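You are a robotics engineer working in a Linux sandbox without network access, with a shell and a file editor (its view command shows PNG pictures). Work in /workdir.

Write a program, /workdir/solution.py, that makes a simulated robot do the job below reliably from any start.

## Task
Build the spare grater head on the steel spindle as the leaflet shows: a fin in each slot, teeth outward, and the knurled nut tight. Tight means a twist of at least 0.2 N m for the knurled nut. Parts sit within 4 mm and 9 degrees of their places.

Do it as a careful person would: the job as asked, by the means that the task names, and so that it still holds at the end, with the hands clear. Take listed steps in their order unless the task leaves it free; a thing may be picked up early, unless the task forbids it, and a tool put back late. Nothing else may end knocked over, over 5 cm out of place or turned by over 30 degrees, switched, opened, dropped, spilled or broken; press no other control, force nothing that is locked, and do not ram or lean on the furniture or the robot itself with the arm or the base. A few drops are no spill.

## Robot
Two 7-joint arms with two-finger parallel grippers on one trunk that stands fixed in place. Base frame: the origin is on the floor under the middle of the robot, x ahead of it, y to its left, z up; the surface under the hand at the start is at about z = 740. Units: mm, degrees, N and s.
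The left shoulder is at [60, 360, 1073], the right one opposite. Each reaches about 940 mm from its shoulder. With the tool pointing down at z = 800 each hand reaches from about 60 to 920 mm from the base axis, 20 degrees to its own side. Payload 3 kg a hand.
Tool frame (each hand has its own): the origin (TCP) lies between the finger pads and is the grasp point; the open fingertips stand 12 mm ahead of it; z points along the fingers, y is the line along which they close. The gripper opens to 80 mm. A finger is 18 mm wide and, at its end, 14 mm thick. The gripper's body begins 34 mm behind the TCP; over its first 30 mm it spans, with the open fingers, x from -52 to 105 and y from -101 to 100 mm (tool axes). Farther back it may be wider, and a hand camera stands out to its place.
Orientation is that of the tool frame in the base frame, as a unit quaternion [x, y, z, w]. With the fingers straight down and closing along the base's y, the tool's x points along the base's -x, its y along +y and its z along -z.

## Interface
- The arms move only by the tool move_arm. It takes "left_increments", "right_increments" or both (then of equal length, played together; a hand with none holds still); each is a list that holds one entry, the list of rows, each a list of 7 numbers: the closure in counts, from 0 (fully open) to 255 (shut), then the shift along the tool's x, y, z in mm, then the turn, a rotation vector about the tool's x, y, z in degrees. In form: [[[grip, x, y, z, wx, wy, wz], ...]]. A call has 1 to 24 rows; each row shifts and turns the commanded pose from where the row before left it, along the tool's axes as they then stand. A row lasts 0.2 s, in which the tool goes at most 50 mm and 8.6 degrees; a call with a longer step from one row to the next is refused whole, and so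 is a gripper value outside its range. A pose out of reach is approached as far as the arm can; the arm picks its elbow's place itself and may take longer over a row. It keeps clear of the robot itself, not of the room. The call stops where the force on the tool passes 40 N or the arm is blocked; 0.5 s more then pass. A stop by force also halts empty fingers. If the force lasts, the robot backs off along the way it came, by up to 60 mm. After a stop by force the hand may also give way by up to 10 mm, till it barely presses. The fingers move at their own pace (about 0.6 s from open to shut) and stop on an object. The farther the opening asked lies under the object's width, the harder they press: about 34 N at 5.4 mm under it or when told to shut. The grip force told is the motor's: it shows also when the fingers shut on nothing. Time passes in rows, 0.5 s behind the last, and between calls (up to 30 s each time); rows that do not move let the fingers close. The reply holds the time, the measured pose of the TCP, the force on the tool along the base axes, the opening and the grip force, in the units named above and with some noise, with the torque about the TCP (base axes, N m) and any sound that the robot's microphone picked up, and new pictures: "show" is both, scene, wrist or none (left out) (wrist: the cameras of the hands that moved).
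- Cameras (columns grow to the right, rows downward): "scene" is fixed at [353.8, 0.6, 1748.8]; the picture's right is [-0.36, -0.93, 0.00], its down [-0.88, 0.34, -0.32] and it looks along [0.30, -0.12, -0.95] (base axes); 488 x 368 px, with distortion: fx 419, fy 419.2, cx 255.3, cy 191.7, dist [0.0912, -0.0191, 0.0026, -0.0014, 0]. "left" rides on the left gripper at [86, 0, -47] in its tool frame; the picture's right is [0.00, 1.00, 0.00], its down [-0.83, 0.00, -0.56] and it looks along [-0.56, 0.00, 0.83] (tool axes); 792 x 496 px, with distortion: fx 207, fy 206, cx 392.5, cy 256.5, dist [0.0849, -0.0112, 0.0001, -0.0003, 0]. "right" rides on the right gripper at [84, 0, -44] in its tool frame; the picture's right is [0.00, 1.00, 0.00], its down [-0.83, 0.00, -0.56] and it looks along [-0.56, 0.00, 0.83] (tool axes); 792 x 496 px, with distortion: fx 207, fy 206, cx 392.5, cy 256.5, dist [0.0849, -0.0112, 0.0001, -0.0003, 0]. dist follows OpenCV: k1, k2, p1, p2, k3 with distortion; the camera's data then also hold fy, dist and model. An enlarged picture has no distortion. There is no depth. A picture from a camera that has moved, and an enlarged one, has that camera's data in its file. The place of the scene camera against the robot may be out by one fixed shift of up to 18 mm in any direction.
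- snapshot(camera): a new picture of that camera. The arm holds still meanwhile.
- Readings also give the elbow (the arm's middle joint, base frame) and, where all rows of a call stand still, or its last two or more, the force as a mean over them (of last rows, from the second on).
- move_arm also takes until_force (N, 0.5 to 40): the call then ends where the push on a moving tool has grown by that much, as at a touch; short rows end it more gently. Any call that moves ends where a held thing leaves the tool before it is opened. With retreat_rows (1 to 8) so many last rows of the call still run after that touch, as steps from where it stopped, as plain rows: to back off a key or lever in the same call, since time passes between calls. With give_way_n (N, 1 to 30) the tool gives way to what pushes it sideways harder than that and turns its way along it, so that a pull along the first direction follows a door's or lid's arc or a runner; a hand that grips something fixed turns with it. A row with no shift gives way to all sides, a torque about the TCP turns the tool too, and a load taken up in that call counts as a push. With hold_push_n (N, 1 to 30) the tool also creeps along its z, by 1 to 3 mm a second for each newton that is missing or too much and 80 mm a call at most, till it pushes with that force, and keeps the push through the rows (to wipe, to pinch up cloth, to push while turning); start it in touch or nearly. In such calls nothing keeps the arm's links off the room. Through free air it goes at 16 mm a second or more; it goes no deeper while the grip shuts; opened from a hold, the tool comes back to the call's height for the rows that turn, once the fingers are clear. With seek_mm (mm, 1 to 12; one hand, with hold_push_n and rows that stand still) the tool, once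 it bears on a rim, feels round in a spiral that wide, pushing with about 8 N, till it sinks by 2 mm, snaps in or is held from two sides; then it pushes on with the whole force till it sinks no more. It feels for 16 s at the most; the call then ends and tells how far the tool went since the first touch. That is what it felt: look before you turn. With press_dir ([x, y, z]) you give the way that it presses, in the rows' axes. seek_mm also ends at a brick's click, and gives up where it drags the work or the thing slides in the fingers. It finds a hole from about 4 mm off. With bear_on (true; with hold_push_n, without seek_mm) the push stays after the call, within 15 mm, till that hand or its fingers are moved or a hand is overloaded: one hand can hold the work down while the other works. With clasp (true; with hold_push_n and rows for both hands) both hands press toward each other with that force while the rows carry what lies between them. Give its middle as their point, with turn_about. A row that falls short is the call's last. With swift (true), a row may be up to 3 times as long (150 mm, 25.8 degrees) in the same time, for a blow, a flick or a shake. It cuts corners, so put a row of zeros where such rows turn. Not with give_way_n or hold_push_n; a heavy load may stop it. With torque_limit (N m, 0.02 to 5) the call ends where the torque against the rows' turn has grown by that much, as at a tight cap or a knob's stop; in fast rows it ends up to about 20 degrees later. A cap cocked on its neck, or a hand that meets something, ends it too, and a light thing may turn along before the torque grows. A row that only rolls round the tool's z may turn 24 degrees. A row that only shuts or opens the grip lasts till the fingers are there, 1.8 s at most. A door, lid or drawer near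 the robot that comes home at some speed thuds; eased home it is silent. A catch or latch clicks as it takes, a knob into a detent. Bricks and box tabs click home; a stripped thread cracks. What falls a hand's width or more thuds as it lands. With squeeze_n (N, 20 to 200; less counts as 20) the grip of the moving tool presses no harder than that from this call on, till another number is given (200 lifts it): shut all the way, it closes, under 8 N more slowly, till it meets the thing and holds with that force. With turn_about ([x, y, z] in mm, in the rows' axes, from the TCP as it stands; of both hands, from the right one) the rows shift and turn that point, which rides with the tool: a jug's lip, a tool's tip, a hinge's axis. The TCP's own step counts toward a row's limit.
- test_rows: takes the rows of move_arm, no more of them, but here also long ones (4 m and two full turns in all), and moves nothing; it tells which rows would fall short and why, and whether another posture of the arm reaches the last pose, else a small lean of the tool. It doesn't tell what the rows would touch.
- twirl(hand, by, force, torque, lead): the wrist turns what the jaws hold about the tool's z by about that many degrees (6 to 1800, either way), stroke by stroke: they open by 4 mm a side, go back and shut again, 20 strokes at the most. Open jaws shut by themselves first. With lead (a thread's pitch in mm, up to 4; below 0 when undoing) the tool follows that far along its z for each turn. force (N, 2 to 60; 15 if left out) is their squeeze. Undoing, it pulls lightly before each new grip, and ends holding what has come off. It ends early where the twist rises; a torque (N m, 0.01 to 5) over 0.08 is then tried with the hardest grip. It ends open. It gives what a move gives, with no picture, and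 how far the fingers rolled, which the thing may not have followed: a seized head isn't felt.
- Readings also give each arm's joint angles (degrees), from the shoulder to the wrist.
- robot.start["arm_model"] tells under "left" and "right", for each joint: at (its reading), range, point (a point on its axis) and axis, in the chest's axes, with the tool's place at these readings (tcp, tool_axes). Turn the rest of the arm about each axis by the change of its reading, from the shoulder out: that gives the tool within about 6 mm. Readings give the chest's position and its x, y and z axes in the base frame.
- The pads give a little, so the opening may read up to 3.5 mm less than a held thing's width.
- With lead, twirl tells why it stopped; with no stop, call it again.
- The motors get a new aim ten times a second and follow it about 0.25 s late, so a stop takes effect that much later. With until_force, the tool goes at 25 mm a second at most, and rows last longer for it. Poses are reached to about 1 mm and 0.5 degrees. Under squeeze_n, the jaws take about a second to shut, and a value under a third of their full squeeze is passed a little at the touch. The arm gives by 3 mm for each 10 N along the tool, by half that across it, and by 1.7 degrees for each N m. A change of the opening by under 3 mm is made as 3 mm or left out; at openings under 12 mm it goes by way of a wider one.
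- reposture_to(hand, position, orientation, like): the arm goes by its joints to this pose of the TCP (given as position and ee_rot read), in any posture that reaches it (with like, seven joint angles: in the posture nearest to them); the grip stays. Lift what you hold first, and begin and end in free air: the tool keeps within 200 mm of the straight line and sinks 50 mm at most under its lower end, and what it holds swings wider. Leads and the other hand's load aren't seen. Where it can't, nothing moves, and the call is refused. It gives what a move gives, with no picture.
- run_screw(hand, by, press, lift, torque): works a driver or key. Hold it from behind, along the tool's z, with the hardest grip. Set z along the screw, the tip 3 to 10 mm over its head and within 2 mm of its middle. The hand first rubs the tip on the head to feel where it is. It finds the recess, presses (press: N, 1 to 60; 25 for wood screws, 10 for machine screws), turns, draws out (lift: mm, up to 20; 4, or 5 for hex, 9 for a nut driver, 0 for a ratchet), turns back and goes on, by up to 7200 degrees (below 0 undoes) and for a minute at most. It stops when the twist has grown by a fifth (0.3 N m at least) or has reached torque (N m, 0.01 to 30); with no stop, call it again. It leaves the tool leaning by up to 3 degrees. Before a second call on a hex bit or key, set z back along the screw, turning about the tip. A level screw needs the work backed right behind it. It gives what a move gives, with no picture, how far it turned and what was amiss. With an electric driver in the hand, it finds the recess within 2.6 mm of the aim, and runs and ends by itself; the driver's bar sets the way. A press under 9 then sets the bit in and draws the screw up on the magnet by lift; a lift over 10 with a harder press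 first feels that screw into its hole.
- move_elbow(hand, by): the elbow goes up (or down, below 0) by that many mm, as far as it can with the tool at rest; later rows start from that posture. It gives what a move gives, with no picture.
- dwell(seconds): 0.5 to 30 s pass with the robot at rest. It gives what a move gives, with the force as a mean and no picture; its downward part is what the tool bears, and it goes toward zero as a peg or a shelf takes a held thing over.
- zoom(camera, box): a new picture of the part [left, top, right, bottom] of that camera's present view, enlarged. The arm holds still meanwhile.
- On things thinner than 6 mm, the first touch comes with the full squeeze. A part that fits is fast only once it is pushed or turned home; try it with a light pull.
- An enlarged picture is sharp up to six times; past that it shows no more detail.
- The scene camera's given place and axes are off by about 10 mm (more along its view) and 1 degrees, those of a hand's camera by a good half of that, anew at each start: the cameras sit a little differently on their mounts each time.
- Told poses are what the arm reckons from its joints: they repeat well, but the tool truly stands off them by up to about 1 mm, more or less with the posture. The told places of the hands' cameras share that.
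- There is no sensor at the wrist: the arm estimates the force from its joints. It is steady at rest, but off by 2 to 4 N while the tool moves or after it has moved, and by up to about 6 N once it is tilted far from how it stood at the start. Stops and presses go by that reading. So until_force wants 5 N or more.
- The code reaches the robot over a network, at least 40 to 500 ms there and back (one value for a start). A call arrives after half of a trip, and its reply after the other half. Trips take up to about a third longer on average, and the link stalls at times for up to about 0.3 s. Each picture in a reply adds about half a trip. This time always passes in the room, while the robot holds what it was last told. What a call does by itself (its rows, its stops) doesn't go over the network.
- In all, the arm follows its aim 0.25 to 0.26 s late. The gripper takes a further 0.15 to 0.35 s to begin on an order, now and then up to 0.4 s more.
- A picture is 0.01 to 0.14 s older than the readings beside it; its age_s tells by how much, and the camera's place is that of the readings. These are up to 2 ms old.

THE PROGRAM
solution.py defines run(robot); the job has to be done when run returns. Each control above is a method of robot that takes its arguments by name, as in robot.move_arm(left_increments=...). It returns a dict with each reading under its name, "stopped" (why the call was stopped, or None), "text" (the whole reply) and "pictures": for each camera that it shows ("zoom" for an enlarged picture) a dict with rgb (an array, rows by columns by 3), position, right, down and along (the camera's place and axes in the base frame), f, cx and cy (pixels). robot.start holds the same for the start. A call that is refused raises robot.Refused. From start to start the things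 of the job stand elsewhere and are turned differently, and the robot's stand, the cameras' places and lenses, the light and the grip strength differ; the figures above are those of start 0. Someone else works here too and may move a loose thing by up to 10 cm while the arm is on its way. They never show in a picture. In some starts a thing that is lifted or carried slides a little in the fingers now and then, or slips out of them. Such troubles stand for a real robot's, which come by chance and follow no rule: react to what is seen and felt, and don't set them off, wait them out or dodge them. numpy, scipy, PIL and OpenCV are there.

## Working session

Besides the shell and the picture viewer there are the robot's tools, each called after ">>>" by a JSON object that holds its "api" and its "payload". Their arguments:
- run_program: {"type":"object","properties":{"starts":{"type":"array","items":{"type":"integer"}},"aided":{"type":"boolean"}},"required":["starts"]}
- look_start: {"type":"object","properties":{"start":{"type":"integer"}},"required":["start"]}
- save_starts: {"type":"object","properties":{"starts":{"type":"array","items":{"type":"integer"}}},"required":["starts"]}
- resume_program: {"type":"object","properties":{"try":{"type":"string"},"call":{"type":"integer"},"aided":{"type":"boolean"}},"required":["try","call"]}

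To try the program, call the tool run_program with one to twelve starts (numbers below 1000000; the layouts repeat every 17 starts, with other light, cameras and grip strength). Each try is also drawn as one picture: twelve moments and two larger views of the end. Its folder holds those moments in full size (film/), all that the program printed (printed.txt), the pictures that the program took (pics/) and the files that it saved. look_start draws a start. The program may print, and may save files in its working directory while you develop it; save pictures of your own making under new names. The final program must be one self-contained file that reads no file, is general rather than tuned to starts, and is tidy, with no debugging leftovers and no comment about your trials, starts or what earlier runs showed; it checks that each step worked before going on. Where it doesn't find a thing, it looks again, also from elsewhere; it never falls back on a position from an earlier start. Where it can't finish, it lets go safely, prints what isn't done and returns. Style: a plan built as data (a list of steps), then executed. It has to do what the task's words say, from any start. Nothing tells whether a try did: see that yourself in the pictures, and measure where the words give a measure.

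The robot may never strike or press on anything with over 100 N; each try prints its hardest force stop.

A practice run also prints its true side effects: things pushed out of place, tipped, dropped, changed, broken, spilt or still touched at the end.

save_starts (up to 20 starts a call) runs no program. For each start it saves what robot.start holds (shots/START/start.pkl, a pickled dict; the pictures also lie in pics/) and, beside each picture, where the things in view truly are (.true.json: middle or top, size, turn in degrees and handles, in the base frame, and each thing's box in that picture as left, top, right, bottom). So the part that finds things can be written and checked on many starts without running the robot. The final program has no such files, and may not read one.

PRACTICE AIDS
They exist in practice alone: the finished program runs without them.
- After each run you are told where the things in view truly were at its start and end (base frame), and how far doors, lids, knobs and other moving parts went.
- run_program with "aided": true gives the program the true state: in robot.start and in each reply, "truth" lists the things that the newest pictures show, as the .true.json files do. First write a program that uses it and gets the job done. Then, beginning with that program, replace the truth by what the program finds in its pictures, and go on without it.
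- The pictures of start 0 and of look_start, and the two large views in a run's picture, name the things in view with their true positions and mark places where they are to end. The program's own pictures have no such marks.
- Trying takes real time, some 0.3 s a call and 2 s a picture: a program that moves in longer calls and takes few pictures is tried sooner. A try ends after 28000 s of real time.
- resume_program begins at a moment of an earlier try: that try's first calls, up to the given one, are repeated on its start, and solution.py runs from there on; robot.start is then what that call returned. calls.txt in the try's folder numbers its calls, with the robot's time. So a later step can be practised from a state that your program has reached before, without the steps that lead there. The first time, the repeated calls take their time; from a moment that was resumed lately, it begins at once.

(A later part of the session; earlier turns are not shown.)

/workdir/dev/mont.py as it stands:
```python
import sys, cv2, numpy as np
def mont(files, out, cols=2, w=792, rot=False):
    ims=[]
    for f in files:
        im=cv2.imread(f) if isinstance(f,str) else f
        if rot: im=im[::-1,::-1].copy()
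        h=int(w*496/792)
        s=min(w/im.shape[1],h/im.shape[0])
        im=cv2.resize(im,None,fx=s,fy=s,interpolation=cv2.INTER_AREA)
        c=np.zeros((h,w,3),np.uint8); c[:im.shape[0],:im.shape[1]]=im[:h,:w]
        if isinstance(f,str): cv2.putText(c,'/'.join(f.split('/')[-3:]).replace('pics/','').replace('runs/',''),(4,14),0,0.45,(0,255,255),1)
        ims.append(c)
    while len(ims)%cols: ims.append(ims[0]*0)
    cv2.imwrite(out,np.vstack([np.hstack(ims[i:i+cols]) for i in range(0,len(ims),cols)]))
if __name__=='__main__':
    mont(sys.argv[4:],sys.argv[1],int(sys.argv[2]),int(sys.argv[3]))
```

>>> {"api": "run_program", "payload": {"starts": [0], "aided": true}}

```text
start 0: the program ran to its end; ended at 210 s after 159 calls; force stops 0; side effects: none; picture: runs/005_start0/film.png
truly, at the start (base frame, mm): brass back plate middle [775.0, 92.0, 760.0], turned 1.0 degrees; slotted hub middle [469.0, -91.0, 747.0], turned -175.0 degrees; toothed fin middle [596.0, 67.0, 772.0], turned 178.0 degrees; toothed fin middle [595.0, 29.0, 772.0], turned 178.0 degrees; toothed fin middle [593.0, -9.0, 772.0], turned 178.0 degrees; toothed fin middle [591.0, -47.0, 772.0], turned 178.0 degrees; toothed fin middle [590.0, -85.0, 772.0], turned 178.0 degrees; toothed fin middle [588.0, -123.0, 772.0], turned 178.0 degrees; toothed fin middle [587.0, -161.0, 772.0], turned 178.0 degrees; toothed fin middle [585.0, -199.0, 772.0], turned 178.0 degrees; nose cap middle [817.0, 2.0, 749.0], turned -125.0 degrees; fibre washer middle [700.0, 91.0, 759.0], turned 1.0 degrees; knurled nut middle [821.0, -291.0, 750.0], turned -31.0 degrees; steel spindle middle [735.0, -45.0, 825.0], turned -90.0 degrees; fin holder middle [597.0, -66.0, 747.0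], turned -92.0 degrees; perforated sleeve middle [645.0, 285.0, 769.0], turned 0.0 degrees
truly, at the end (base frame, mm): brass back plate middle [775.0, 92.0, 760.0], turned 1.0 degrees; slotted hub middle [469.0, -91.0, 747.0], turned -175.0 degrees; toothed fin middle [596.0, 67.0, 772.0], turned 178.0 degrees; toothed fin middle [595.0, 29.0, 772.0], turned 178.0 degrees; toothed fin middle [593.0, -9.0, 772.0], turned 178.0 degrees; toothed fin middle [591.0, -47.0, 772.0], turned 178.0 degrees; toothed fin middle [590.0, -85.0, 772.0], turned 178.0 degrees; toothed fin middle [588.0, -123.0, 772.0], turned 178.0 degrees; toothed fin middle [587.0, -161.0, 772.0], turned 178.0 degrees; toothed fin middle [585.0, -199.0, 772.0], turned 178.0 degrees; nose cap middle [817.0, 2.0, 749.0], turned -125.0 degrees; fibre washer middle [700.0, 91.0, 759.0], turned 1.0 degrees; knurled nut middle [821.0, -291.0, 750.0], turned -31.0 degrees; washer rest middle [740.0, 91.0, 749.0], turned -89.0 degrees; steel spindle middle [735.0, -45.0, 825.0], turned -90.0 degrees; drain disc middle [775.0, 240.0, 755.0], turned 0.0 degrees
  short [692.6  -2.6 950. ] [696.9 -14.2 950.4] [53.1, 36.1, -25.9, 92.8, -5.1, 44.1, 65.9]
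  short [692.6  -2.6 872.5] [697.5 -14.6 873.1] [52.7, 43.4, -25.6, 93.5, -2.6, 36.6, 66.4]
  short [ 600. -250. 1000.] [ 673.1 -277.9 1001.3] [20.0, 16.2, -13.3, 108.3, 4.4, 55.7, -11.0]
  short [787.2 -15.2 960. ] [795.   26.1 959.6] [18.1, 69.0, 20.0, 26.6, -14.9, 84.1, -70.1]
  short [787.2 -15.2 868.9] [790.7  10.2 933.8] [19.4, 71.0, 19.3, 26.8, -14.6, 81.8, -69.0]
  short [787.2 -15.2 960. ] [ 795.9   60.2 1009.2] [15.4, 58.8, 15.1, 37.5, -9.0, 83.4, -72.5]
  short [780.6  92.  960. ] [ 789.    64.5 1008.2] [15.5, 62.3, 15.1, 30.7, -6.6, 89.4, -65.8]
  short [780.6  92.  831.8] [779.1  52.3 880.4] [16.2, 59.8, 10.3, 53.8, -2.3, 68.5, -66.5]
  short [780.6  92.  960. ] [ 788.3   65.1 1007.8] [16.8, 61.3, 10.5, 32.0, -2.4, 88.8, -66.8]
  short [777.8  87.2 960. ] [ 783.8   67.3 1007.6] [12.8, 56.6, 18.0, 41.8, -8.2, 84.5, -125.1]
  short [777.8  87.2 831.8] [774.5  54.8 880.3] [11.8, 58.9, 17.8, 56.9, -9.0, 67.4, -123.9]
  short [777.8  87.2 960. ] [ 783.7   67.7 1007.3] [12.4, 56.4, 18.4, 42.3, -8.4, 84.2, -124.9]
  short [772.2  87.2 960. ] [ 783.5   73.6 1006.8] [8.0, 56.0, 26.4, 45.2, -14.5, 83.2, -183.1]
  short [772.2  87.2 831.8] [774.6  59.9 879.8] [6.9, 59.6, 25.6, 58.2, -16.1, 67.2, -181.5]
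  short [772.2  87.2 960. ] [ 783.   73. 1007.] [7.8, 55.9, 26.8, 45.5, -14.8, 83.0, -183.0]
  short [769.4  92.  960. ] [ 786.1   74.3 1006.7] [-3.7, 81.0, 97.6, 38.4, -82.8, 101.4, -208.7]
  short [769.4  92.  831.8] [777.3  61.4 879.7] [-10.9, 87.5, 87.3, 53.0, -79.2, 88.1, -203.5]
  short [769.4  92.  960. ] [ 785.9   74.5 1007.1] [-4.2, 80.0, 95.2, 38.9, -80.3, 100.5, -208.6]
  short [735.3  92.  960. ] [ 771.9  106.6 1004.6] [-37.2, 88.4, 96.4, 83.7, -72.7, 67.4, -199.4]
  short [735.3  92.  820.1] [762.1  91.7 865.6] [-36.2, 87.0, 77.9, 86.6, -67.9, 48.9, -202.4]
  short [735.3  92.  960. ] [ 771.7  106.  1004.9] [-37.7, 78.3, 87.1, 84.5, -60.3, 59.7, -202.4]
  short [744.5  92.  960. ] [ 775.3   97.9 1004.7] [-20.8, 59.7, 65.0, 69.4, -39.6, 70.4, -29.5]
  short [744.5  92.  802.5] [764.3  81.6 848.1] [-18.8, 69.1, 57.6, 75.3, -45.8, 56.0, -27.3]
  short [744.5  92.  960. ] [ 776.3   97.4 1005.5] [-20.2, 59.3, 64.2, 68.9, -38.9, 70.5, -29.7]
  short [775.  122.5 960. ] [ 796.5   90.  1005. ] [3.5, 72.8, 58.5, 22.9, -36.7, 95.4, -87.7]
  short [775.  122.5 802.5] [784.9  73.6 848.4] [-7.7, 75.7, 55.7, 51.7, -37.6, 72.3, -83.0]
```

```bash
cd /workdir; R=runs/005_start0; python3 dev/mont.py tmp/a.png 4 396 $R/z_hub{0..11}.png $R/z_fing*.png $R/z_nut*.png $R/z_cap*.png;  python3 dev/mont.py tmp/b.png 2 792 $R/z_{sq0,tip0,sq1,fin0,fin3,fin4}.png
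```

```text
(no output)
```

View /workdir/tmp/a.png

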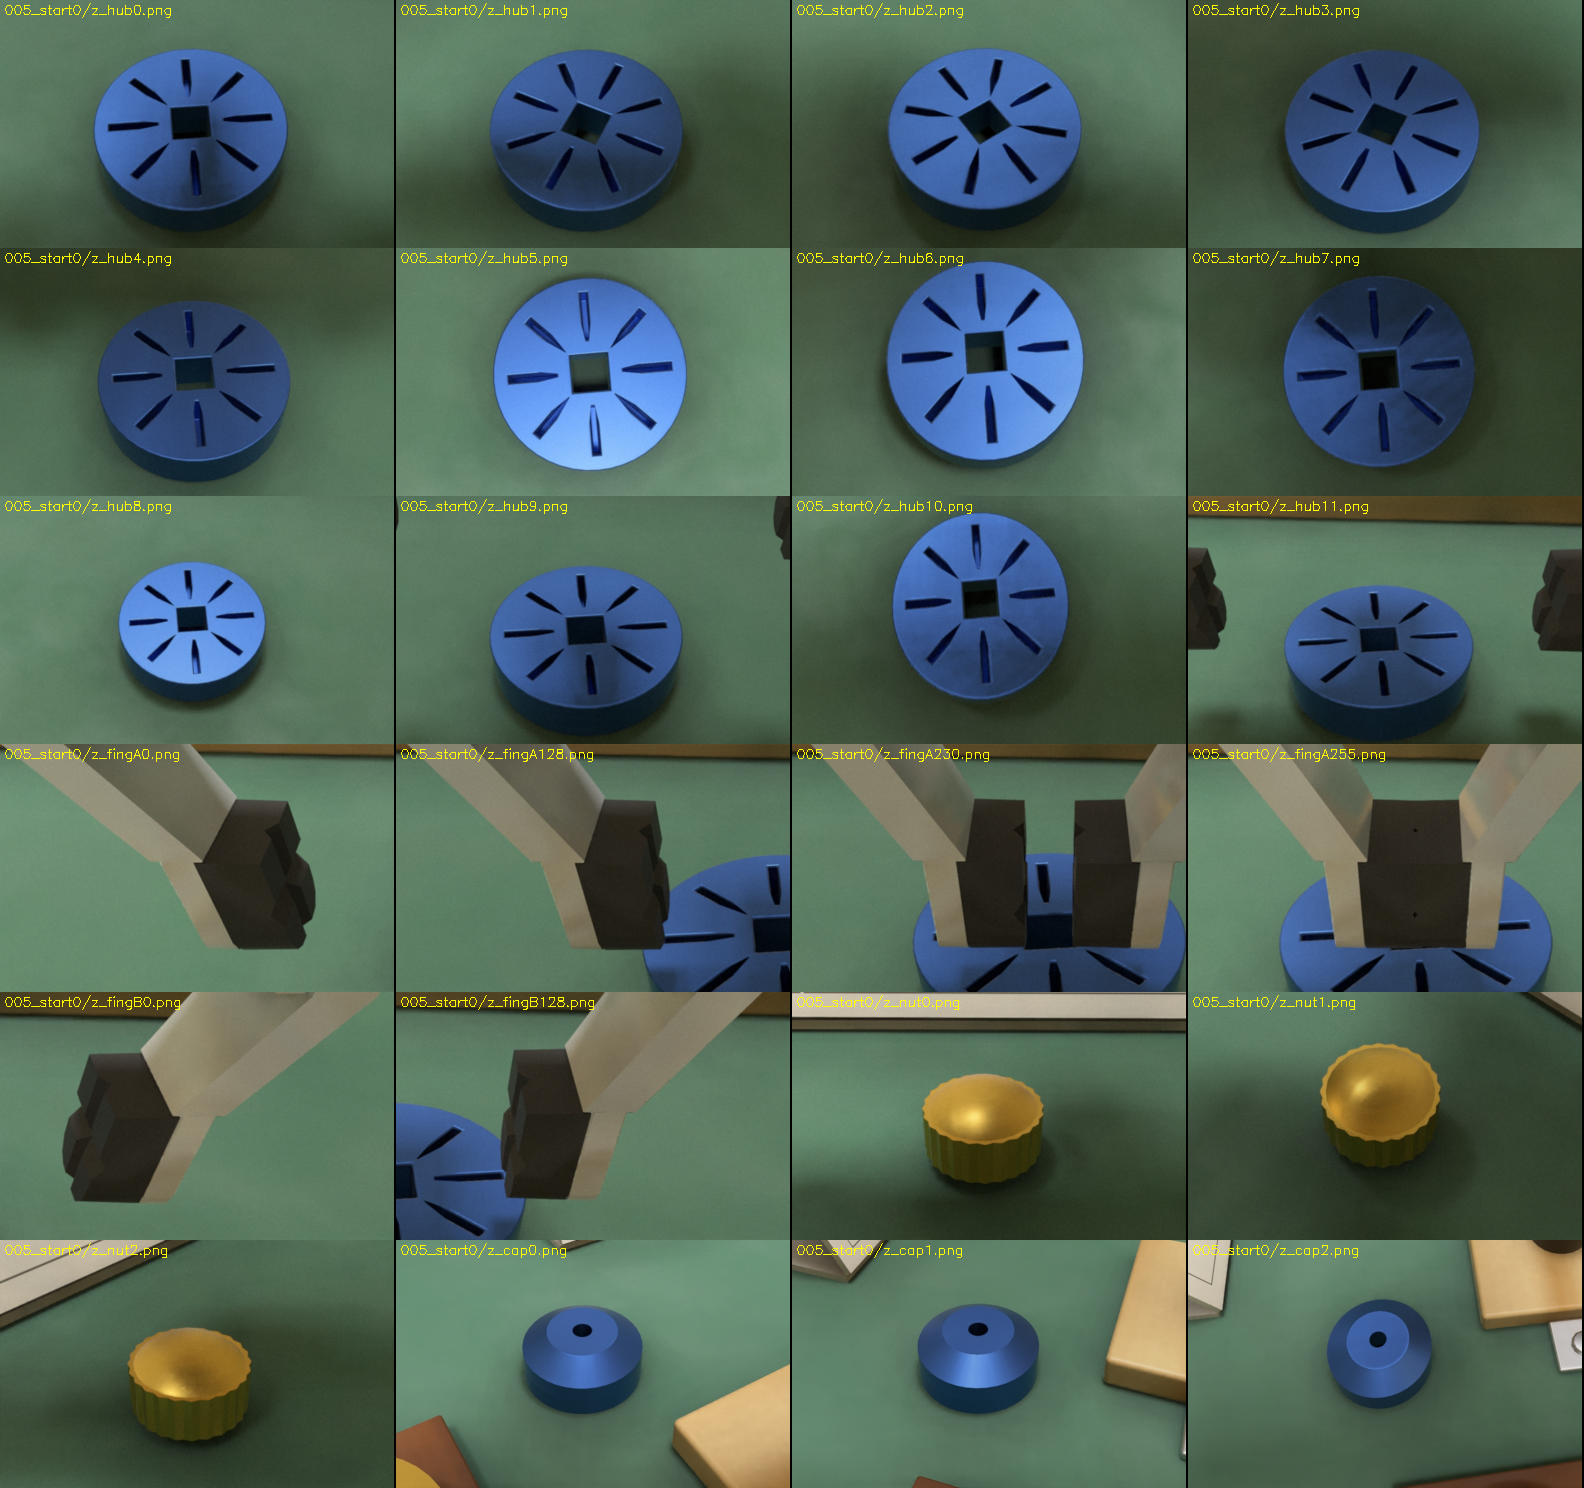

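View /workdir/tmp/b.png

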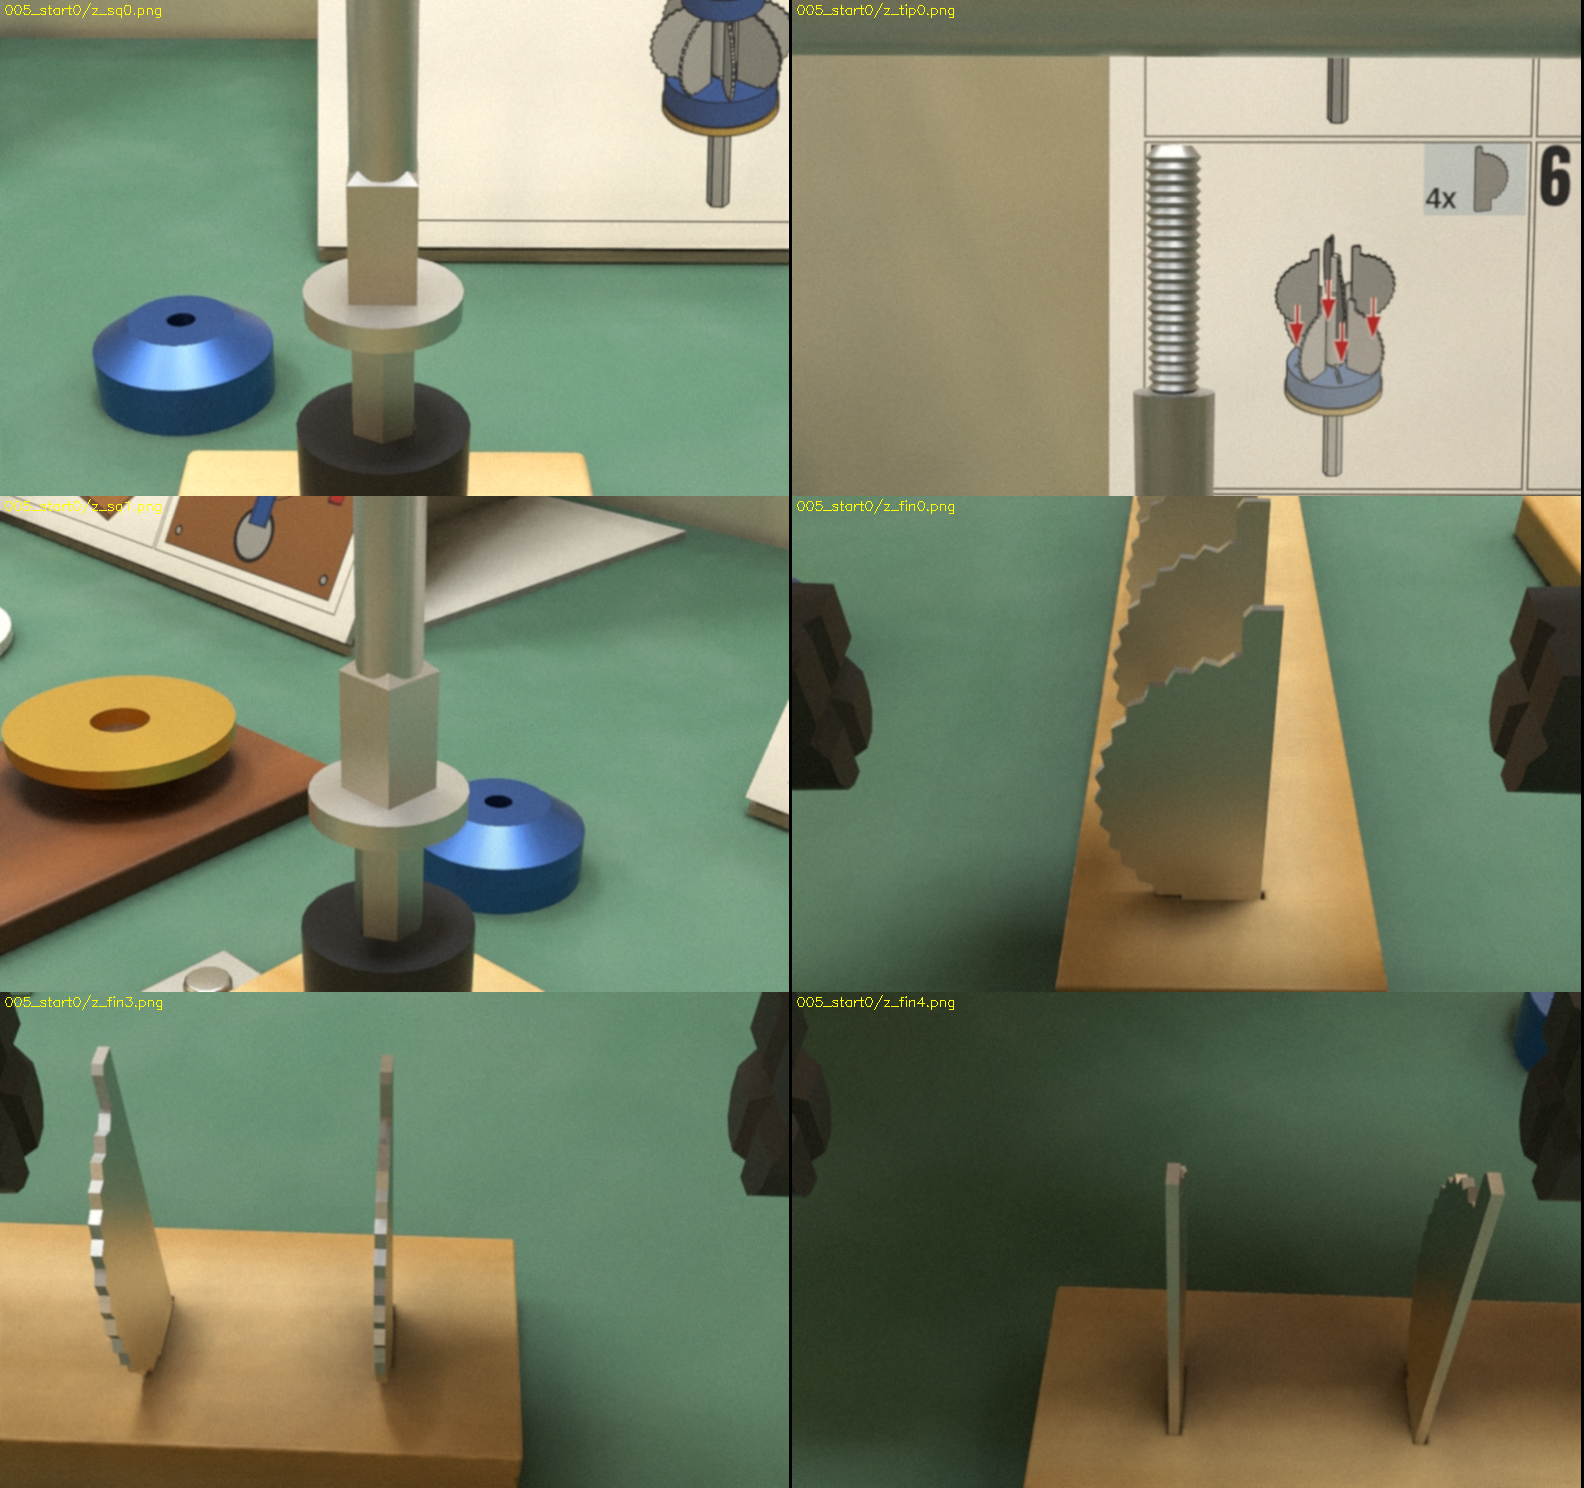

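```bash
cd /workdir; cat > dev/fit0.py <<'EOF'
import numpy as np, cv2, pickle
from scipy.spatial.transform import Rotation as Rot
from scipy.optimize import least_squares
np.set_printoptions(precision=3, suppress=True, linewidth=160)
def T_of(R, p):
    T = np.eye(4); T[:3, :3] = R; T[:3, 3] = p; return T
def se3(v):
    return T_of(Rot.from_rotvec(np.radians(v[3:6])).as_matrix(), v[:3])
def vec(T): return np.r_[T[:3, 3], np.degrees(Rot.from_matrix(T[:3, :3]).as_rotvec())]
def camT(z):
    R = np.stack([z['right'], z['down'], z['along']], 1); u, _, vt = np.linalg.svd(R)
    return T_of(u @ vt, z['position'])
def proj(z, Tco, P):
    Q = P @ Tco[:3, :3].T + Tco[:3, 3]
    return np.stack([z['cx'] + z['f'] * Q[:, 0] / Q[:, 2], z['cy'] + z['f'] * Q[:, 1] / Q[:, 2]], 1)
def edges(img, uv, nrm, L):
    s = np.arange(-L - 1, L + 1.01, 0.5)
    tg = nrm[:, ::-1] * [1, -1]
    prof = 0
    for t in (-2, 0, 2):
        g = (uv[:, None] + s[None, :, None] * nrm[:, None] + t * tg[:, None]).astype(np.float32)
        prof = prof + cv2.remap(img, g[..., 0], g[..., 1], cv2.INTER_LINEAR, borderMode=cv2.BORDER_REPLICATE) / 3
    d = np.linalg.norm(prof[:, 4:] - prof[:, :-4], axis=2); s = s[2:-2]
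    k = np.clip(np.argmax(d * np.exp(-0.5 * (s / L) ** 2), 1), 1, len(s) - 2); i = np.arange(len(uv))
    for _ in range(3): k = np.clip(k + (d[i, k + 1] > d[i, k]) * 1 - (d[i, k - 1] > d[i, k]) * 1, 1, len(s) - 2)
    a, b, c = d[i, k - 1], d[i, k], d[i, k + 1]
    off = s[k] + 0.5 * np.clip(0.5 * (a - c) / np.minimum(a - 2 * b + c, -1e-6), -1, 1)
    return off, b
def circle(r, z, n=90, a0=0, a1=360):
    a = np.radians(np.linspace(a0, a1, n, endpoint=False))
    return np.stack([r * np.cos(a), r * np.sin(a), z + 0 * a], 1), np.stack([-np.sin(a), np.cos(a), 0 * a], 1)
def seg(a, b, n):
    a, b = np.array(a, float), np.array(b, float); t = (np.arange(n)[:, None] + 0.5) / n
    return a + t * (b - a), np.tile((b - a) / np.linalg.norm(b - a), (n, 1))
def rz(a): return Rot.from_euler('z', a, degrees=True).as_matrix()
def cat(L): return np.vstack([l[0] for l in L]), np.vstack([l[1] for l in L])
def hubmodel(g):
    R, w, r1, sq = g
    L = [circle(R, 0, 120)]
    for k in range(8):
        M = rz(45 * k)
        for P, T in (seg([15.5, w, 0], [r1 - .5, w, 0], 6), seg([15.5, -w, 0], [r1 - .5, -w, 0], 6), seg([r1, -w * .6, 0], [r1, w * .6, 0], 2)): L.append((P @ M.T, T @ M.T))
    for k in range(4):
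        M = rz(90 * k); P, T = seg([sq, -sq * .8, 0], [sq, sq * .8, 0], 8); L.append((P @ M.T, T @ M.T))
    return cat(L)
def match(z, Tco, P, T, L):
    uv = proj(z, Tco, P); tg = proj(z, Tco, P + 0.1 * T) - uv; tg /= np.linalg.norm(tg, axis=1)[:, None]
    n = tg[:, ::-1] * [1, -1]
    if 'img' not in z: z['img'] = cv2.GaussianBlur(z['rgb'].astype(np.float32), (0, 0), 1.0)
    off, st = edges(z['img'], uv, n, L)
    return uv + off[:, None] * n, n, st
def draw(z, Tco, P, name=None, col=(0, 0, 255), im=None):
    im = z['rgb'][:, :, ::-1].copy() if im is None else im
    for u, v in proj(z, Tco, P): cv2.circle(im, (int(round(u * 4)), int(round(v * 4))), 4, col, -1, cv2.LINE_AA, 2)
    return im
EOF
cat > dev/t1.py <<'EOF'
import sys; sys.path.insert(0,'dev')
from fit0 import *
from mont import mont
LOG=pickle.load(open('runs/005_start0/log.pkl','rb'))
V=[l for l in LOG if l[0].startswith('hub')]
O=T_of(rz(-175),[469,-91,754]); g=[28,1.3,24,5.7]
ims=[];Ts=[]
for name,z,last,r in V:
    Tco=np.linalg.inv(camT(z))@O
    rgb=z['rgb'].astype(float); m=(rgb[...,2]>1.25*rgb[...,1])
    ys,xs=np.nonzero(m); P=cat([circle(28,0),circle(28,-14)])[0]
    uv=proj(z,Tco,P); d=np.array([xs.min()+xs.max(),ys.min()+ys.max()])/2-(uv.min(0)+uv.max(0))/2
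    Tco[:2,3]+=d*Tco[2,3]/z['f']
    for L in (12,8,4,3,3):
        P,T=hubmodel(g)
        if L>8: P,T=P[:120],T[:120]
        q,n,st=match(z,Tco,P,T,L)
        f=lambda x:np.r_[((proj(z,Tco@se3(x),P)-q)*n).sum(1),x[3:]*(1 if L>8 else .01)]
        s=least_squares(f,np.zeros(6),loss='soft_l1',f_scale=.5); Tco=Tco@se3(s.x)
    print(name,vec(np.linalg.inv(O)@camT(z)@Tco),np.median(abs(s.fun)))
    Ts.append(Tco); ims.append(draw(z,Tco,P))
mont(ims[:4],'tmp/a.png')
def unpack(x): return se3(x[:6]),O@se3(x[6:12])
f=lambda x:np.concatenate([vec(np.linalg.inv(unpack(x)[1])@camT(v[1])@unpack(x)[0]@Tc)*[1,1,1,.5,.5,.5] for v,Tc in zip(V,Ts)])
s=least_squares(f,np.zeros(12)); print(s.x); print(s.fun.reshape(-1,6))
M=[match(v[1],Tc,*hubmodel(g),3) for v,Tc in zip(V,Ts)]
def f(x,free):
    X,Oo=unpack(x); P=hubmodel(x[12:16])[0]; out=[]
    for i,(v,(q,n,st)) in enumerate(zip(V,M)):
        z=dict(v[1]); z['f']=z['f']*(1+x[16]/100)
        out.append(((proj(z,np.linalg.inv(T_of(np.eye(3),x[17+3*i:20+3*i])@camT(z)@X)@Oo,P)-q)*n).sum(1))
    return np.r_[np.concatenate(out),x[17:]*3,x[16]*(0 if free else 1000)]
for free in (0,1):
    s2=least_squares(f,np.r_[s.x,g,0,np.zeros(3*len(V))],loss='soft_l1',f_scale=.5,args=(free,))
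    print('X',s2.x[:6],'O',vec(unpack(s2.x)[1]),'g',s2.x[12:17],np.median(abs(s2.fun))); print(s2.x[17:].reshape(-1,3).T)
EOF
time python3 dev/t1.py
```

```text
hub0 [ 0.445 -1.153  0.271  0.42   0.699 -0.563] 1.4404591122205015
hub1 [-0.48  -2.211  1.812 -1.493 -0.041 -0.117] 1.6152658947129048
hub2 [ 0.294 -0.326 -0.809 -0.88  -0.041 -0.185] 1.5298842543115159
hub3 [ 0.025 -0.054 -1.201 -1.829 -0.451 -0.428] 1.70136367805904
hub4 [ 1.307  0.548 -3.446 -1.021 -2.864 -0.115] 1.4212208162429665
hub5 [-1.299  0.626 -1.995 -0.052  8.849 -0.428] 1.3365275571593644
hub6 [ 0.092 -6.012 -1.5   -2.589  3.613 -0.701] 1.5133965463548538
hub7 [ 0.036 -1.097 -0.412  1.344  1.132 -0.474] 1.4883115174877082
hub8 [-11.015  -0.411 -17.769   0.055  -0.079  -0.391] 0.1425787918760448
hub9 [ 0.561 -1.558 -1.806  1.083 -3.459 -0.637] 1.4715686466020865
hub10 [-6.36  -1.01   0.565 -2.818 24.129  0.014] 1.2436012418189175
hub11 [ 1.845 -1.375 -3.439 -0.996 -1.43   0.271] 1.4247851333207737
[-1.27   4.487 -4.427  1.12   0.194 -0.342 -0.736 -0.659  2.104 -0.589  2.074  0.076]
[[  2.384   0.138   2.841   0.474  -1.246  -0.12 ]
 [  1.319  -2.356   4.352  -0.955  -1.31    0.072]
 [  1.055   1.773   1.714   0.321  -1.367   0.061]
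 [ -0.488   1.382   1.263  -0.118  -1.014  -0.063]
 [  0.728   0.584  -0.985  -0.18   -1.911   0.09 ]
 [  0.456   0.405   0.525   0.387   3.938  -0.035]
 [ -0.09   -3.156   1.626  -0.443   0.739  -0.18 ]
 [ -0.361   0.409   2.077   0.837  -1.02   -0.081]
 [ -6.944   0.679 -16.523   0.291  -1.635  -0.039]
 [  2.106  -0.306   0.442   0.813  -3.323  -0.156]
 [ -3.047   0.507   3.784  -1.185  10.464   0.175]
 [  2.884  -0.059  -1.116  -0.242  -2.314   0.274]]
X [-0.721  1.543 -6.314  0.221 -0.055  0.961] O [ 469.459  -90.693  753.093   -1.269    1.056 -176.134] g [28.952  1.243 25.053  5.54  -0.   ] 1.294180264311039
[[  1.525   0.665   0.159  -0.291   1.124  -0.267   1.097  -0.306 -11.534  -1.349  -5.283   0.529]
 [  0.045  -1.255   0.559   0.018   0.141  -0.036  -4.258   0.086  -0.151   0.092  -1.864   0.525]
 [ -3.64   -3.746  -1.917  -1.643   0.114   0.922   0.158  -1.908  17.407   0.619  -0.      0.21 ]]
X [-0.752  1.617 -5.554  0.246 -0.047  0.943] O [ 469.471  -90.692  753.109   -1.247    1.043 -176.115] g [29.041  1.248 25.133  5.558 -0.84 ] 1.2858168309063236
[[  1.531   0.675   0.17   -0.288   1.128  -0.258   1.097  -0.295 -11.223  -1.415  -4.937   0.369]
 [  0.048  -1.236   0.563   0.023   0.139  -0.041  -4.064   0.089  -0.159   0.091  -1.849   0.524]
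 [ -3.636  -3.727  -1.928  -1.668   0.095   0.855   0.268  -1.957  17.031   0.57   -0.016   0.219]]
real	0m34.605s
user	1m1.079s
sys	0m0.392s
```

```bash
cd /workdir; python3 -c "
import pickle
for l in pickle.load(open('runs/005_start0/log.pkl','rb'))[:12]:
    z=l[1]; print(l[0],z['position'],z['f'],z['cx'],z['cy'],z['rgb'].shape,l[2]['right_position'],l[3]['text'][:200], list(l[3]))
"
```

```text
hub0 [385.4 -91.4 878.8] 1170.7 395.9 263.2 (498, 792, 3) [469.2, -91.5, 834.5] 5.66 times; it has an f, cx and cy of its own ['stopped', 'text', '5.66 times; it has an f, cx and cy of its own', 'truth']
hub1 [427.9 -18.7 878.5] 1157.7 401.2 265.8 (498, 792, 3) [469.4, -91.4, 834.3] 5.59 times; it has an f, cx and cy of its own ['stopped', 'text', '5.59 times; it has an f, cx and cy of its own', 'truth']
hub2 [ 427.7 -163.6  879.1] 1170.7 395.9 263.2 (498, 792, 3) [469.3, -91.2, 834.9] 5.66 times; it has an f, cx and cy of its own ['stopped', 'text', '5.66 times; it has an f, cx and cy of its own', 'truth']
hub3 [ 510.8 -163.1  878.9] 1170.7 395.9 257.6 (498, 792, 3) [469.0, -90.7, 834.2] 5.66 times; it has an f, cx and cy of its own ['stopped', 'text', '5.66 times; it has an f, cx and cy of its own', 'truth']
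hub4 [553.4 -91.3 878.5] 1157.7 395.9 254.7 (498, 792, 3) [469.4, -91.0, 833.8] 5.59 times; it has an f, cx and cy of its own ['stopped', 'text', '5.59 times; it has an f, cx and cy of its own', 'truth']
hub5 [482.2 -91.4 903.6] 1170.7 401.2 257.6 (498, 792, 3) [430.4, -91.3, 824.2] 5.66 times; it has an f, cx and cy of its own ['stopped', 'text', '5.66 times; it has an f, cx and cy of its own', 'truth']
hub6 [ 469.6 -134.5  918.7] 1255.1 392.9 708.0 (498, 792, 3) [469.6, -50.4, 875.6] 6.06 times; it has an f, cx and cy of its own ['stopped', 'text', '6.06 times; it has an f, cx and cy of its own', 'truth']
hub7 [456.5 -91.4 903.5] 1157.7 395.9 260.3 (498, 792, 3) [507.9, -91.7, 824.2] 5.59 times; it has an f, cx and cy of its own ['stopped', 'text', '5.59 times; it has an f, cx and cy of its own', 'truth']
hub8 [346.3 -91.1 936.4] 1256.4 401.9 258.0 (498, 792, 3) [430.0, -91.2, 891.8] 6.07 times; it has an f, cx and cy of its own ['stopped', 'text', '6.07 times; it has an f, cx and cy of its own', 'truth']
hub9 [370.1 -91.  853.4] 1077.0 403.2 50.9 (498, 792, 3) [453.5, -90.8, 809.0] 5.20 times; it has an f, cx and cy of its own ['stopped', 'text', '5.20 times; it has an f, cx and cy of its own', 'truth']
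hub10 [434.8 -91.6 951.3] 1268.5 401.7 815.6 (498, 792, 3) [518.2, -91.4, 906.7] 6.13 times; it has an f, cx and cy of its own ['stopped', 'text', '6.13 times; it has an f, cx and cy of its own', 'truth']
hub11 [371.4 -91.1 822.8] 877.8 401.9 -73.2 (498, 792, 3) [454.8, -90.9, 778.4] 4.24 times; it has an f, cx and cy of its own ['stopped', 'text', '4.24 times; it has an f, cx and cy of its own', 'truth']
```

View /workdir/tmp/a.png

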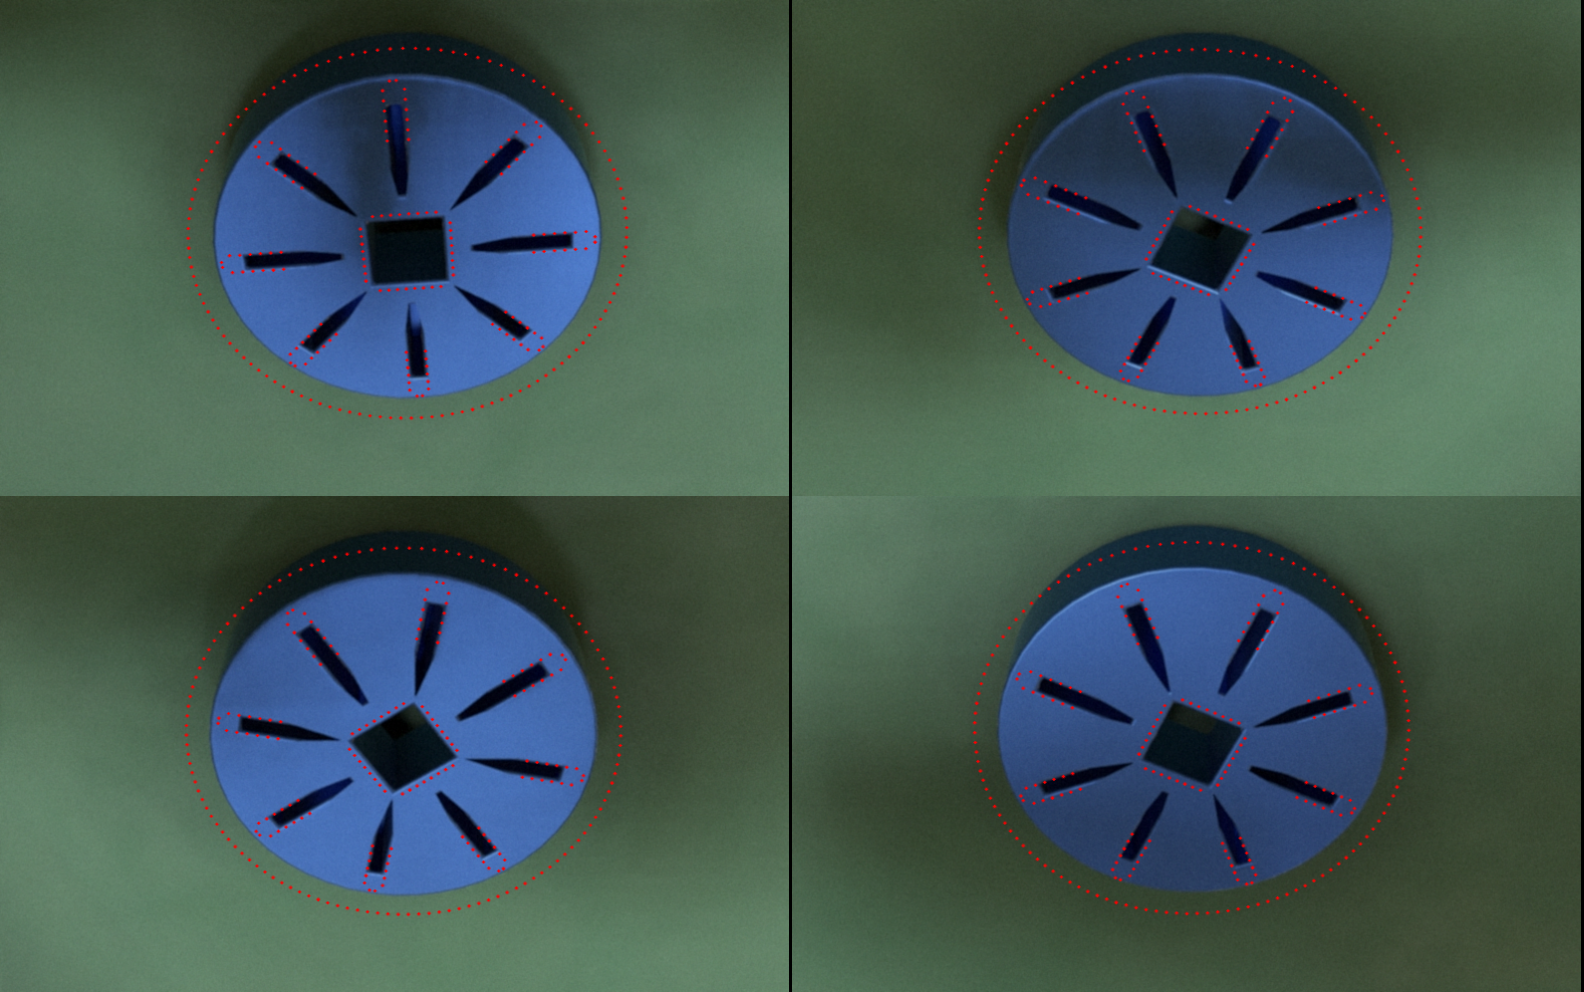

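```bash
cd /workdir; sed -i 's/g=\[28,1.3,24,5.7\]/g=[25,1.15,21.3,5.2]/; s/circle(28,0),circle(28,-14)/circle(25,0),circle(25,-14)/' dev/t1.py; sed -i 's/15.5, w/14, w/; s/15.5, -w/14, -w/' dev/fit0.py; export OMP_NUM_THREADS=1; time python3 dev/t1.py
```

```text
hub0 [-0.87  -1.057 -1.926  0.035  0.041 -0.397] 0.263847186008653
hub1 [-1.249 -0.714 -1.116  0.034 -0.099 -0.432] 0.5486487412696036
hub2 [-0.018 -0.828 -1.892  0.16  -0.222 -0.364] 0.22787389007749242
hub3 [ 0.027  0.101 -1.302  0.274 -0.22  -0.301] 0.37325923711927333
hub4 [-0.742  0.555 -1.168  0.196  0.038 -0.342] 0.6039876915478537
hub5 [-1.183  0.64  -1.802 -0.049 -0.416 -0.365] 0.37659820880826417
hub6 [ 0.12  -4.591  2.698  0.438 -0.386 -0.326] 0.27213381546166837
hub7 [ 0.046 -1.072 -1.064  1.315  1.211 -0.373] 0.40413016809802826
hub8 [ 3.275 -1.504  3.694  0.053 -0.056 -0.392] 0.16269849881734333
hub9 [ 0.603 -1.241 -4.383  0.064  0.11  -0.416] 0.2950957452774791
hub10 [-5.298 -1.018  5.572  0.012 -0.535 -0.298] 0.3057122308134129
hub11 [ 0.378 -1.08  -7.264  0.09   0.145 -0.489] 0.5774615049954319
[-1.032  0.281 -1.732 -0.176  0.149 -0.324 -0.382 -0.702  1.004  0.219  0.044 -0.026]
[[-0.07   0.246 -1.082 -0.056  0.084 -0.01 ]
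 [-0.125 -0.069 -0.276 -0.    -0.061 -0.027]
 [ 0.045  0.525 -1.046 -0.085 -0.059  0.007]
 [-0.316  0.848 -0.458 -0.064 -0.143  0.039]
 [-0.773  0.651 -0.325 -0.048 -0.087  0.018]
 [-0.27   0.642 -1.021 -0.081 -0.323 -0.001]
 [-0.384 -3.525  3.434  0.025 -0.175  0.026]
 [-0.091  0.318 -0.277  0.494  0.678 -0.008]
 [ 3.888 -0.319  4.651 -0.047  0.036 -0.007]
 [ 1.458 -0.055 -3.493 -0.042  0.119 -0.02 ]
 [-4.679  0.673  6.272 -0.067 -0.204  0.04 ]
 [ 1.318  0.066 -6.378 -0.029  0.136 -0.056]]
X [ -1.38    0.85  -17.423  -0.016   0.164  -0.45 ] O [ 469.645  -90.58   753.636   -0.025   -0.25  -174.901] g [27.701  1.24  23.649  5.568 -0.   ] 0.32568519536140295
[[-0.134  0.183 -0.022 -0.032 -0.111  0.076 -0.015  0.065  0.168 -0.133  0.195 -0.205]
 [ 0.022 -0.03  -0.095  0.081  0.061  0.043 -0.096  0.119 -0.173 -0.113  0.219 -0.015]
 [ 0.266 -0.485  0.335 -0.386 -0.493  0.264 -0.236 -0.584  0.286  0.174  0.016  0.057]]
X [ -1.38    0.851 -17.422  -0.016   0.164  -0.45 ] O [ 469.645  -90.58   753.636   -0.025   -0.25  -174.901] g [27.701  1.24  23.649  5.568 -0.001] 0.3256217916038469
[[-0.134  0.183 -0.022 -0.032 -0.111  0.076 -0.015  0.065  0.168 -0.133  0.196 -0.205]
 [ 0.022 -0.03  -0.095  0.081  0.061  0.043 -0.096  0.119 -0.173 -0.113  0.219 -0.015]
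 [ 0.266 -0.485  0.335 -0.386 -0.493  0.264 -0.236 -0.584  0.286  0.174  0.016  0.057]]
real	0m7.768s
user	0m7.547s
sys	0m0.200s
```

```bash
cd /workdir; cat > dev/t2.py <<'EOF'
import sys; sys.path.insert(0,'dev')
from fit0 import *
from mont import mont
LOG=pickle.load(open('runs/005_start0/log.pkl','rb'))
V=[l for l in LOG if l[0].startswith('hub')]
O=T_of(rz(-175),[469.6,-90.6,753.6]); g=[27.8,1.24,23.7,5.6]
x=np.r_[-1.38,.85,-17.4,0,.16,-.45,np.zeros(6),g,0,0,0,np.zeros(3*len(V))]
def pose(x,i):
    z=dict(V[i][1]); z['f']=z['f']*(1+x[16]/100); z['cx']+=x[17]; z['cy']+=x[18]
    return z,np.linalg.inv(T_of(np.eye(3),x[19+3*i:22+3*i])@camT(z)@se3(x[:6]))@O@se3(x[6:12])
for L in (6,4,3,3):
    M=[match(*pose(x,i),*hubmodel(x[12:16]),L) for i in range(len(V))]
    def f(x):
        P=hubmodel(x[12:16])[0]
        return np.r_[np.concatenate([((proj(*pose(x,i),P)-q)*n).sum(1) for i,(q,n,st) in enumerate(M)]),x[19:]*3,x[16:19]*100]
    s=least_squares(f,x,loss='soft_l1',f_scale=.5); x=s.x
print('X',x[:6],'O',vec(O@se3(x[6:12])),'g',x[12:19],np.median(abs(s.fun))); print(x[19:].reshape(-1,3).T)
for i in range(len(V)):
    z,Tco=pose(x,i); P,T=hubmodel(x[12:16]); q,n,st=match(z,Tco,P,T,3)
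    s=least_squares(lambda y:((proj(z,Tco@se3(y),P)-q)*n).sum(1),np.zeros(6),loss='soft_l1',f_scale=.5)
    print(i,s.x,np.median(abs(s.fun)),np.median(s.fun[:120]))
# rectified top view
ims=[]
for i in (5,7,0,4):
    z,Tco=pose(x,i); xs,ys=np.meshgrid(np.arange(792)/24-3,np.arange(496)/24-10)
    uv=proj(z,Tco,np.stack([xs.ravel(),ys.ravel(),0*xs.ravel()],1)).reshape(496,792,2).astype(np.float32)
    im=cv2.remap(z['rgb'][:,:,::-1].copy(),uv[...,0],uv[...,1],cv2.INTER_CUBIC); im=(255*(im/255.)**.6).astype(np.uint8)
    for a in range(0,30):
        for b in range(-9,10): cv2.circle(im,((a+3)*24,(b+10)*24),2 if a%5==0 and b%5==0 else 1,(0,255,255),-1)
    ims.append(im)
mont(ims,'tmp/a.png')
EOF
export OMP_NUM_THREADS=1; time python3 dev/t2.py
```

```text
X [ -1.355   0.83  -17.414  -0.022   0.155  -0.435] O [ 469.645  -90.582  753.632   -0.013   -0.242 -174.915] g [27.699  1.227 23.647  5.568 -0.    -0.     0.   ] 0.3303459547180415
[[-0.136  0.182 -0.025 -0.033 -0.126  0.078 -0.001  0.066  0.165 -0.131  0.188 -0.204]
 [ 0.023 -0.031 -0.1    0.085  0.058  0.042 -0.103  0.12  -0.164 -0.107  0.202 -0.009]
 [ 0.267 -0.49   0.337 -0.393 -0.519  0.261 -0.235 -0.596  0.275  0.172  0.019  0.057]]
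0 [-0.023  0.003 -0.039 -0.026  0.046 -0.003] 0.25245099100896407 -0.07497085965114333
1 [ 0.033 -0.081  0.15  -0.095 -0.19  -0.044] 0.310538312271018 0.06759165192306008
2 [ 0.023  0.034  0.07   0.074 -0.085  0.001] 0.2512560617812185 -0.08389910154421887
3 [-0.005  0.004  0.01   0.035 -0.088  0.049] 0.2924264759594213 0.11634666722308767
4 [-0.047  0.01   0.076 -0.074  0.077  0.003] 0.3583539683993883 0.09271407328942763
5 [-0.02   0.01  -0.047 -0.136 -0.344 -0.009] 0.6600980266250615 -0.07927832652828565
6 [-0.011  0.025  0.128  0.249 -0.242  0.029] 0.3678641012048208 -0.0831809432620646
7 [ 0.036 -0.031 -0.07   0.938  1.021 -0.017] 0.39466176342046605 0.07438385881555706
8 [ 0.019 -0.002  0.03   0.005 -0.04  -0.016] 0.17018358237932663 -0.03445438255564001
9 [-0.076  0.005 -0.089 -0.002  0.113 -0.009] 0.23010594125041475 0.0068414252244071196
10 [ 0.021 -0.002  0.171 -0.011 -0.455  0.066] 0.38183988595906704 -0.12553542775504173
11 [-0.116  0.001 -0.107  0.038  0.144 -0.1  ] 0.4759705572969076 0.0365870837327643
real	0m4.155s
user	0m3.803s
sys	0m0.364s
```

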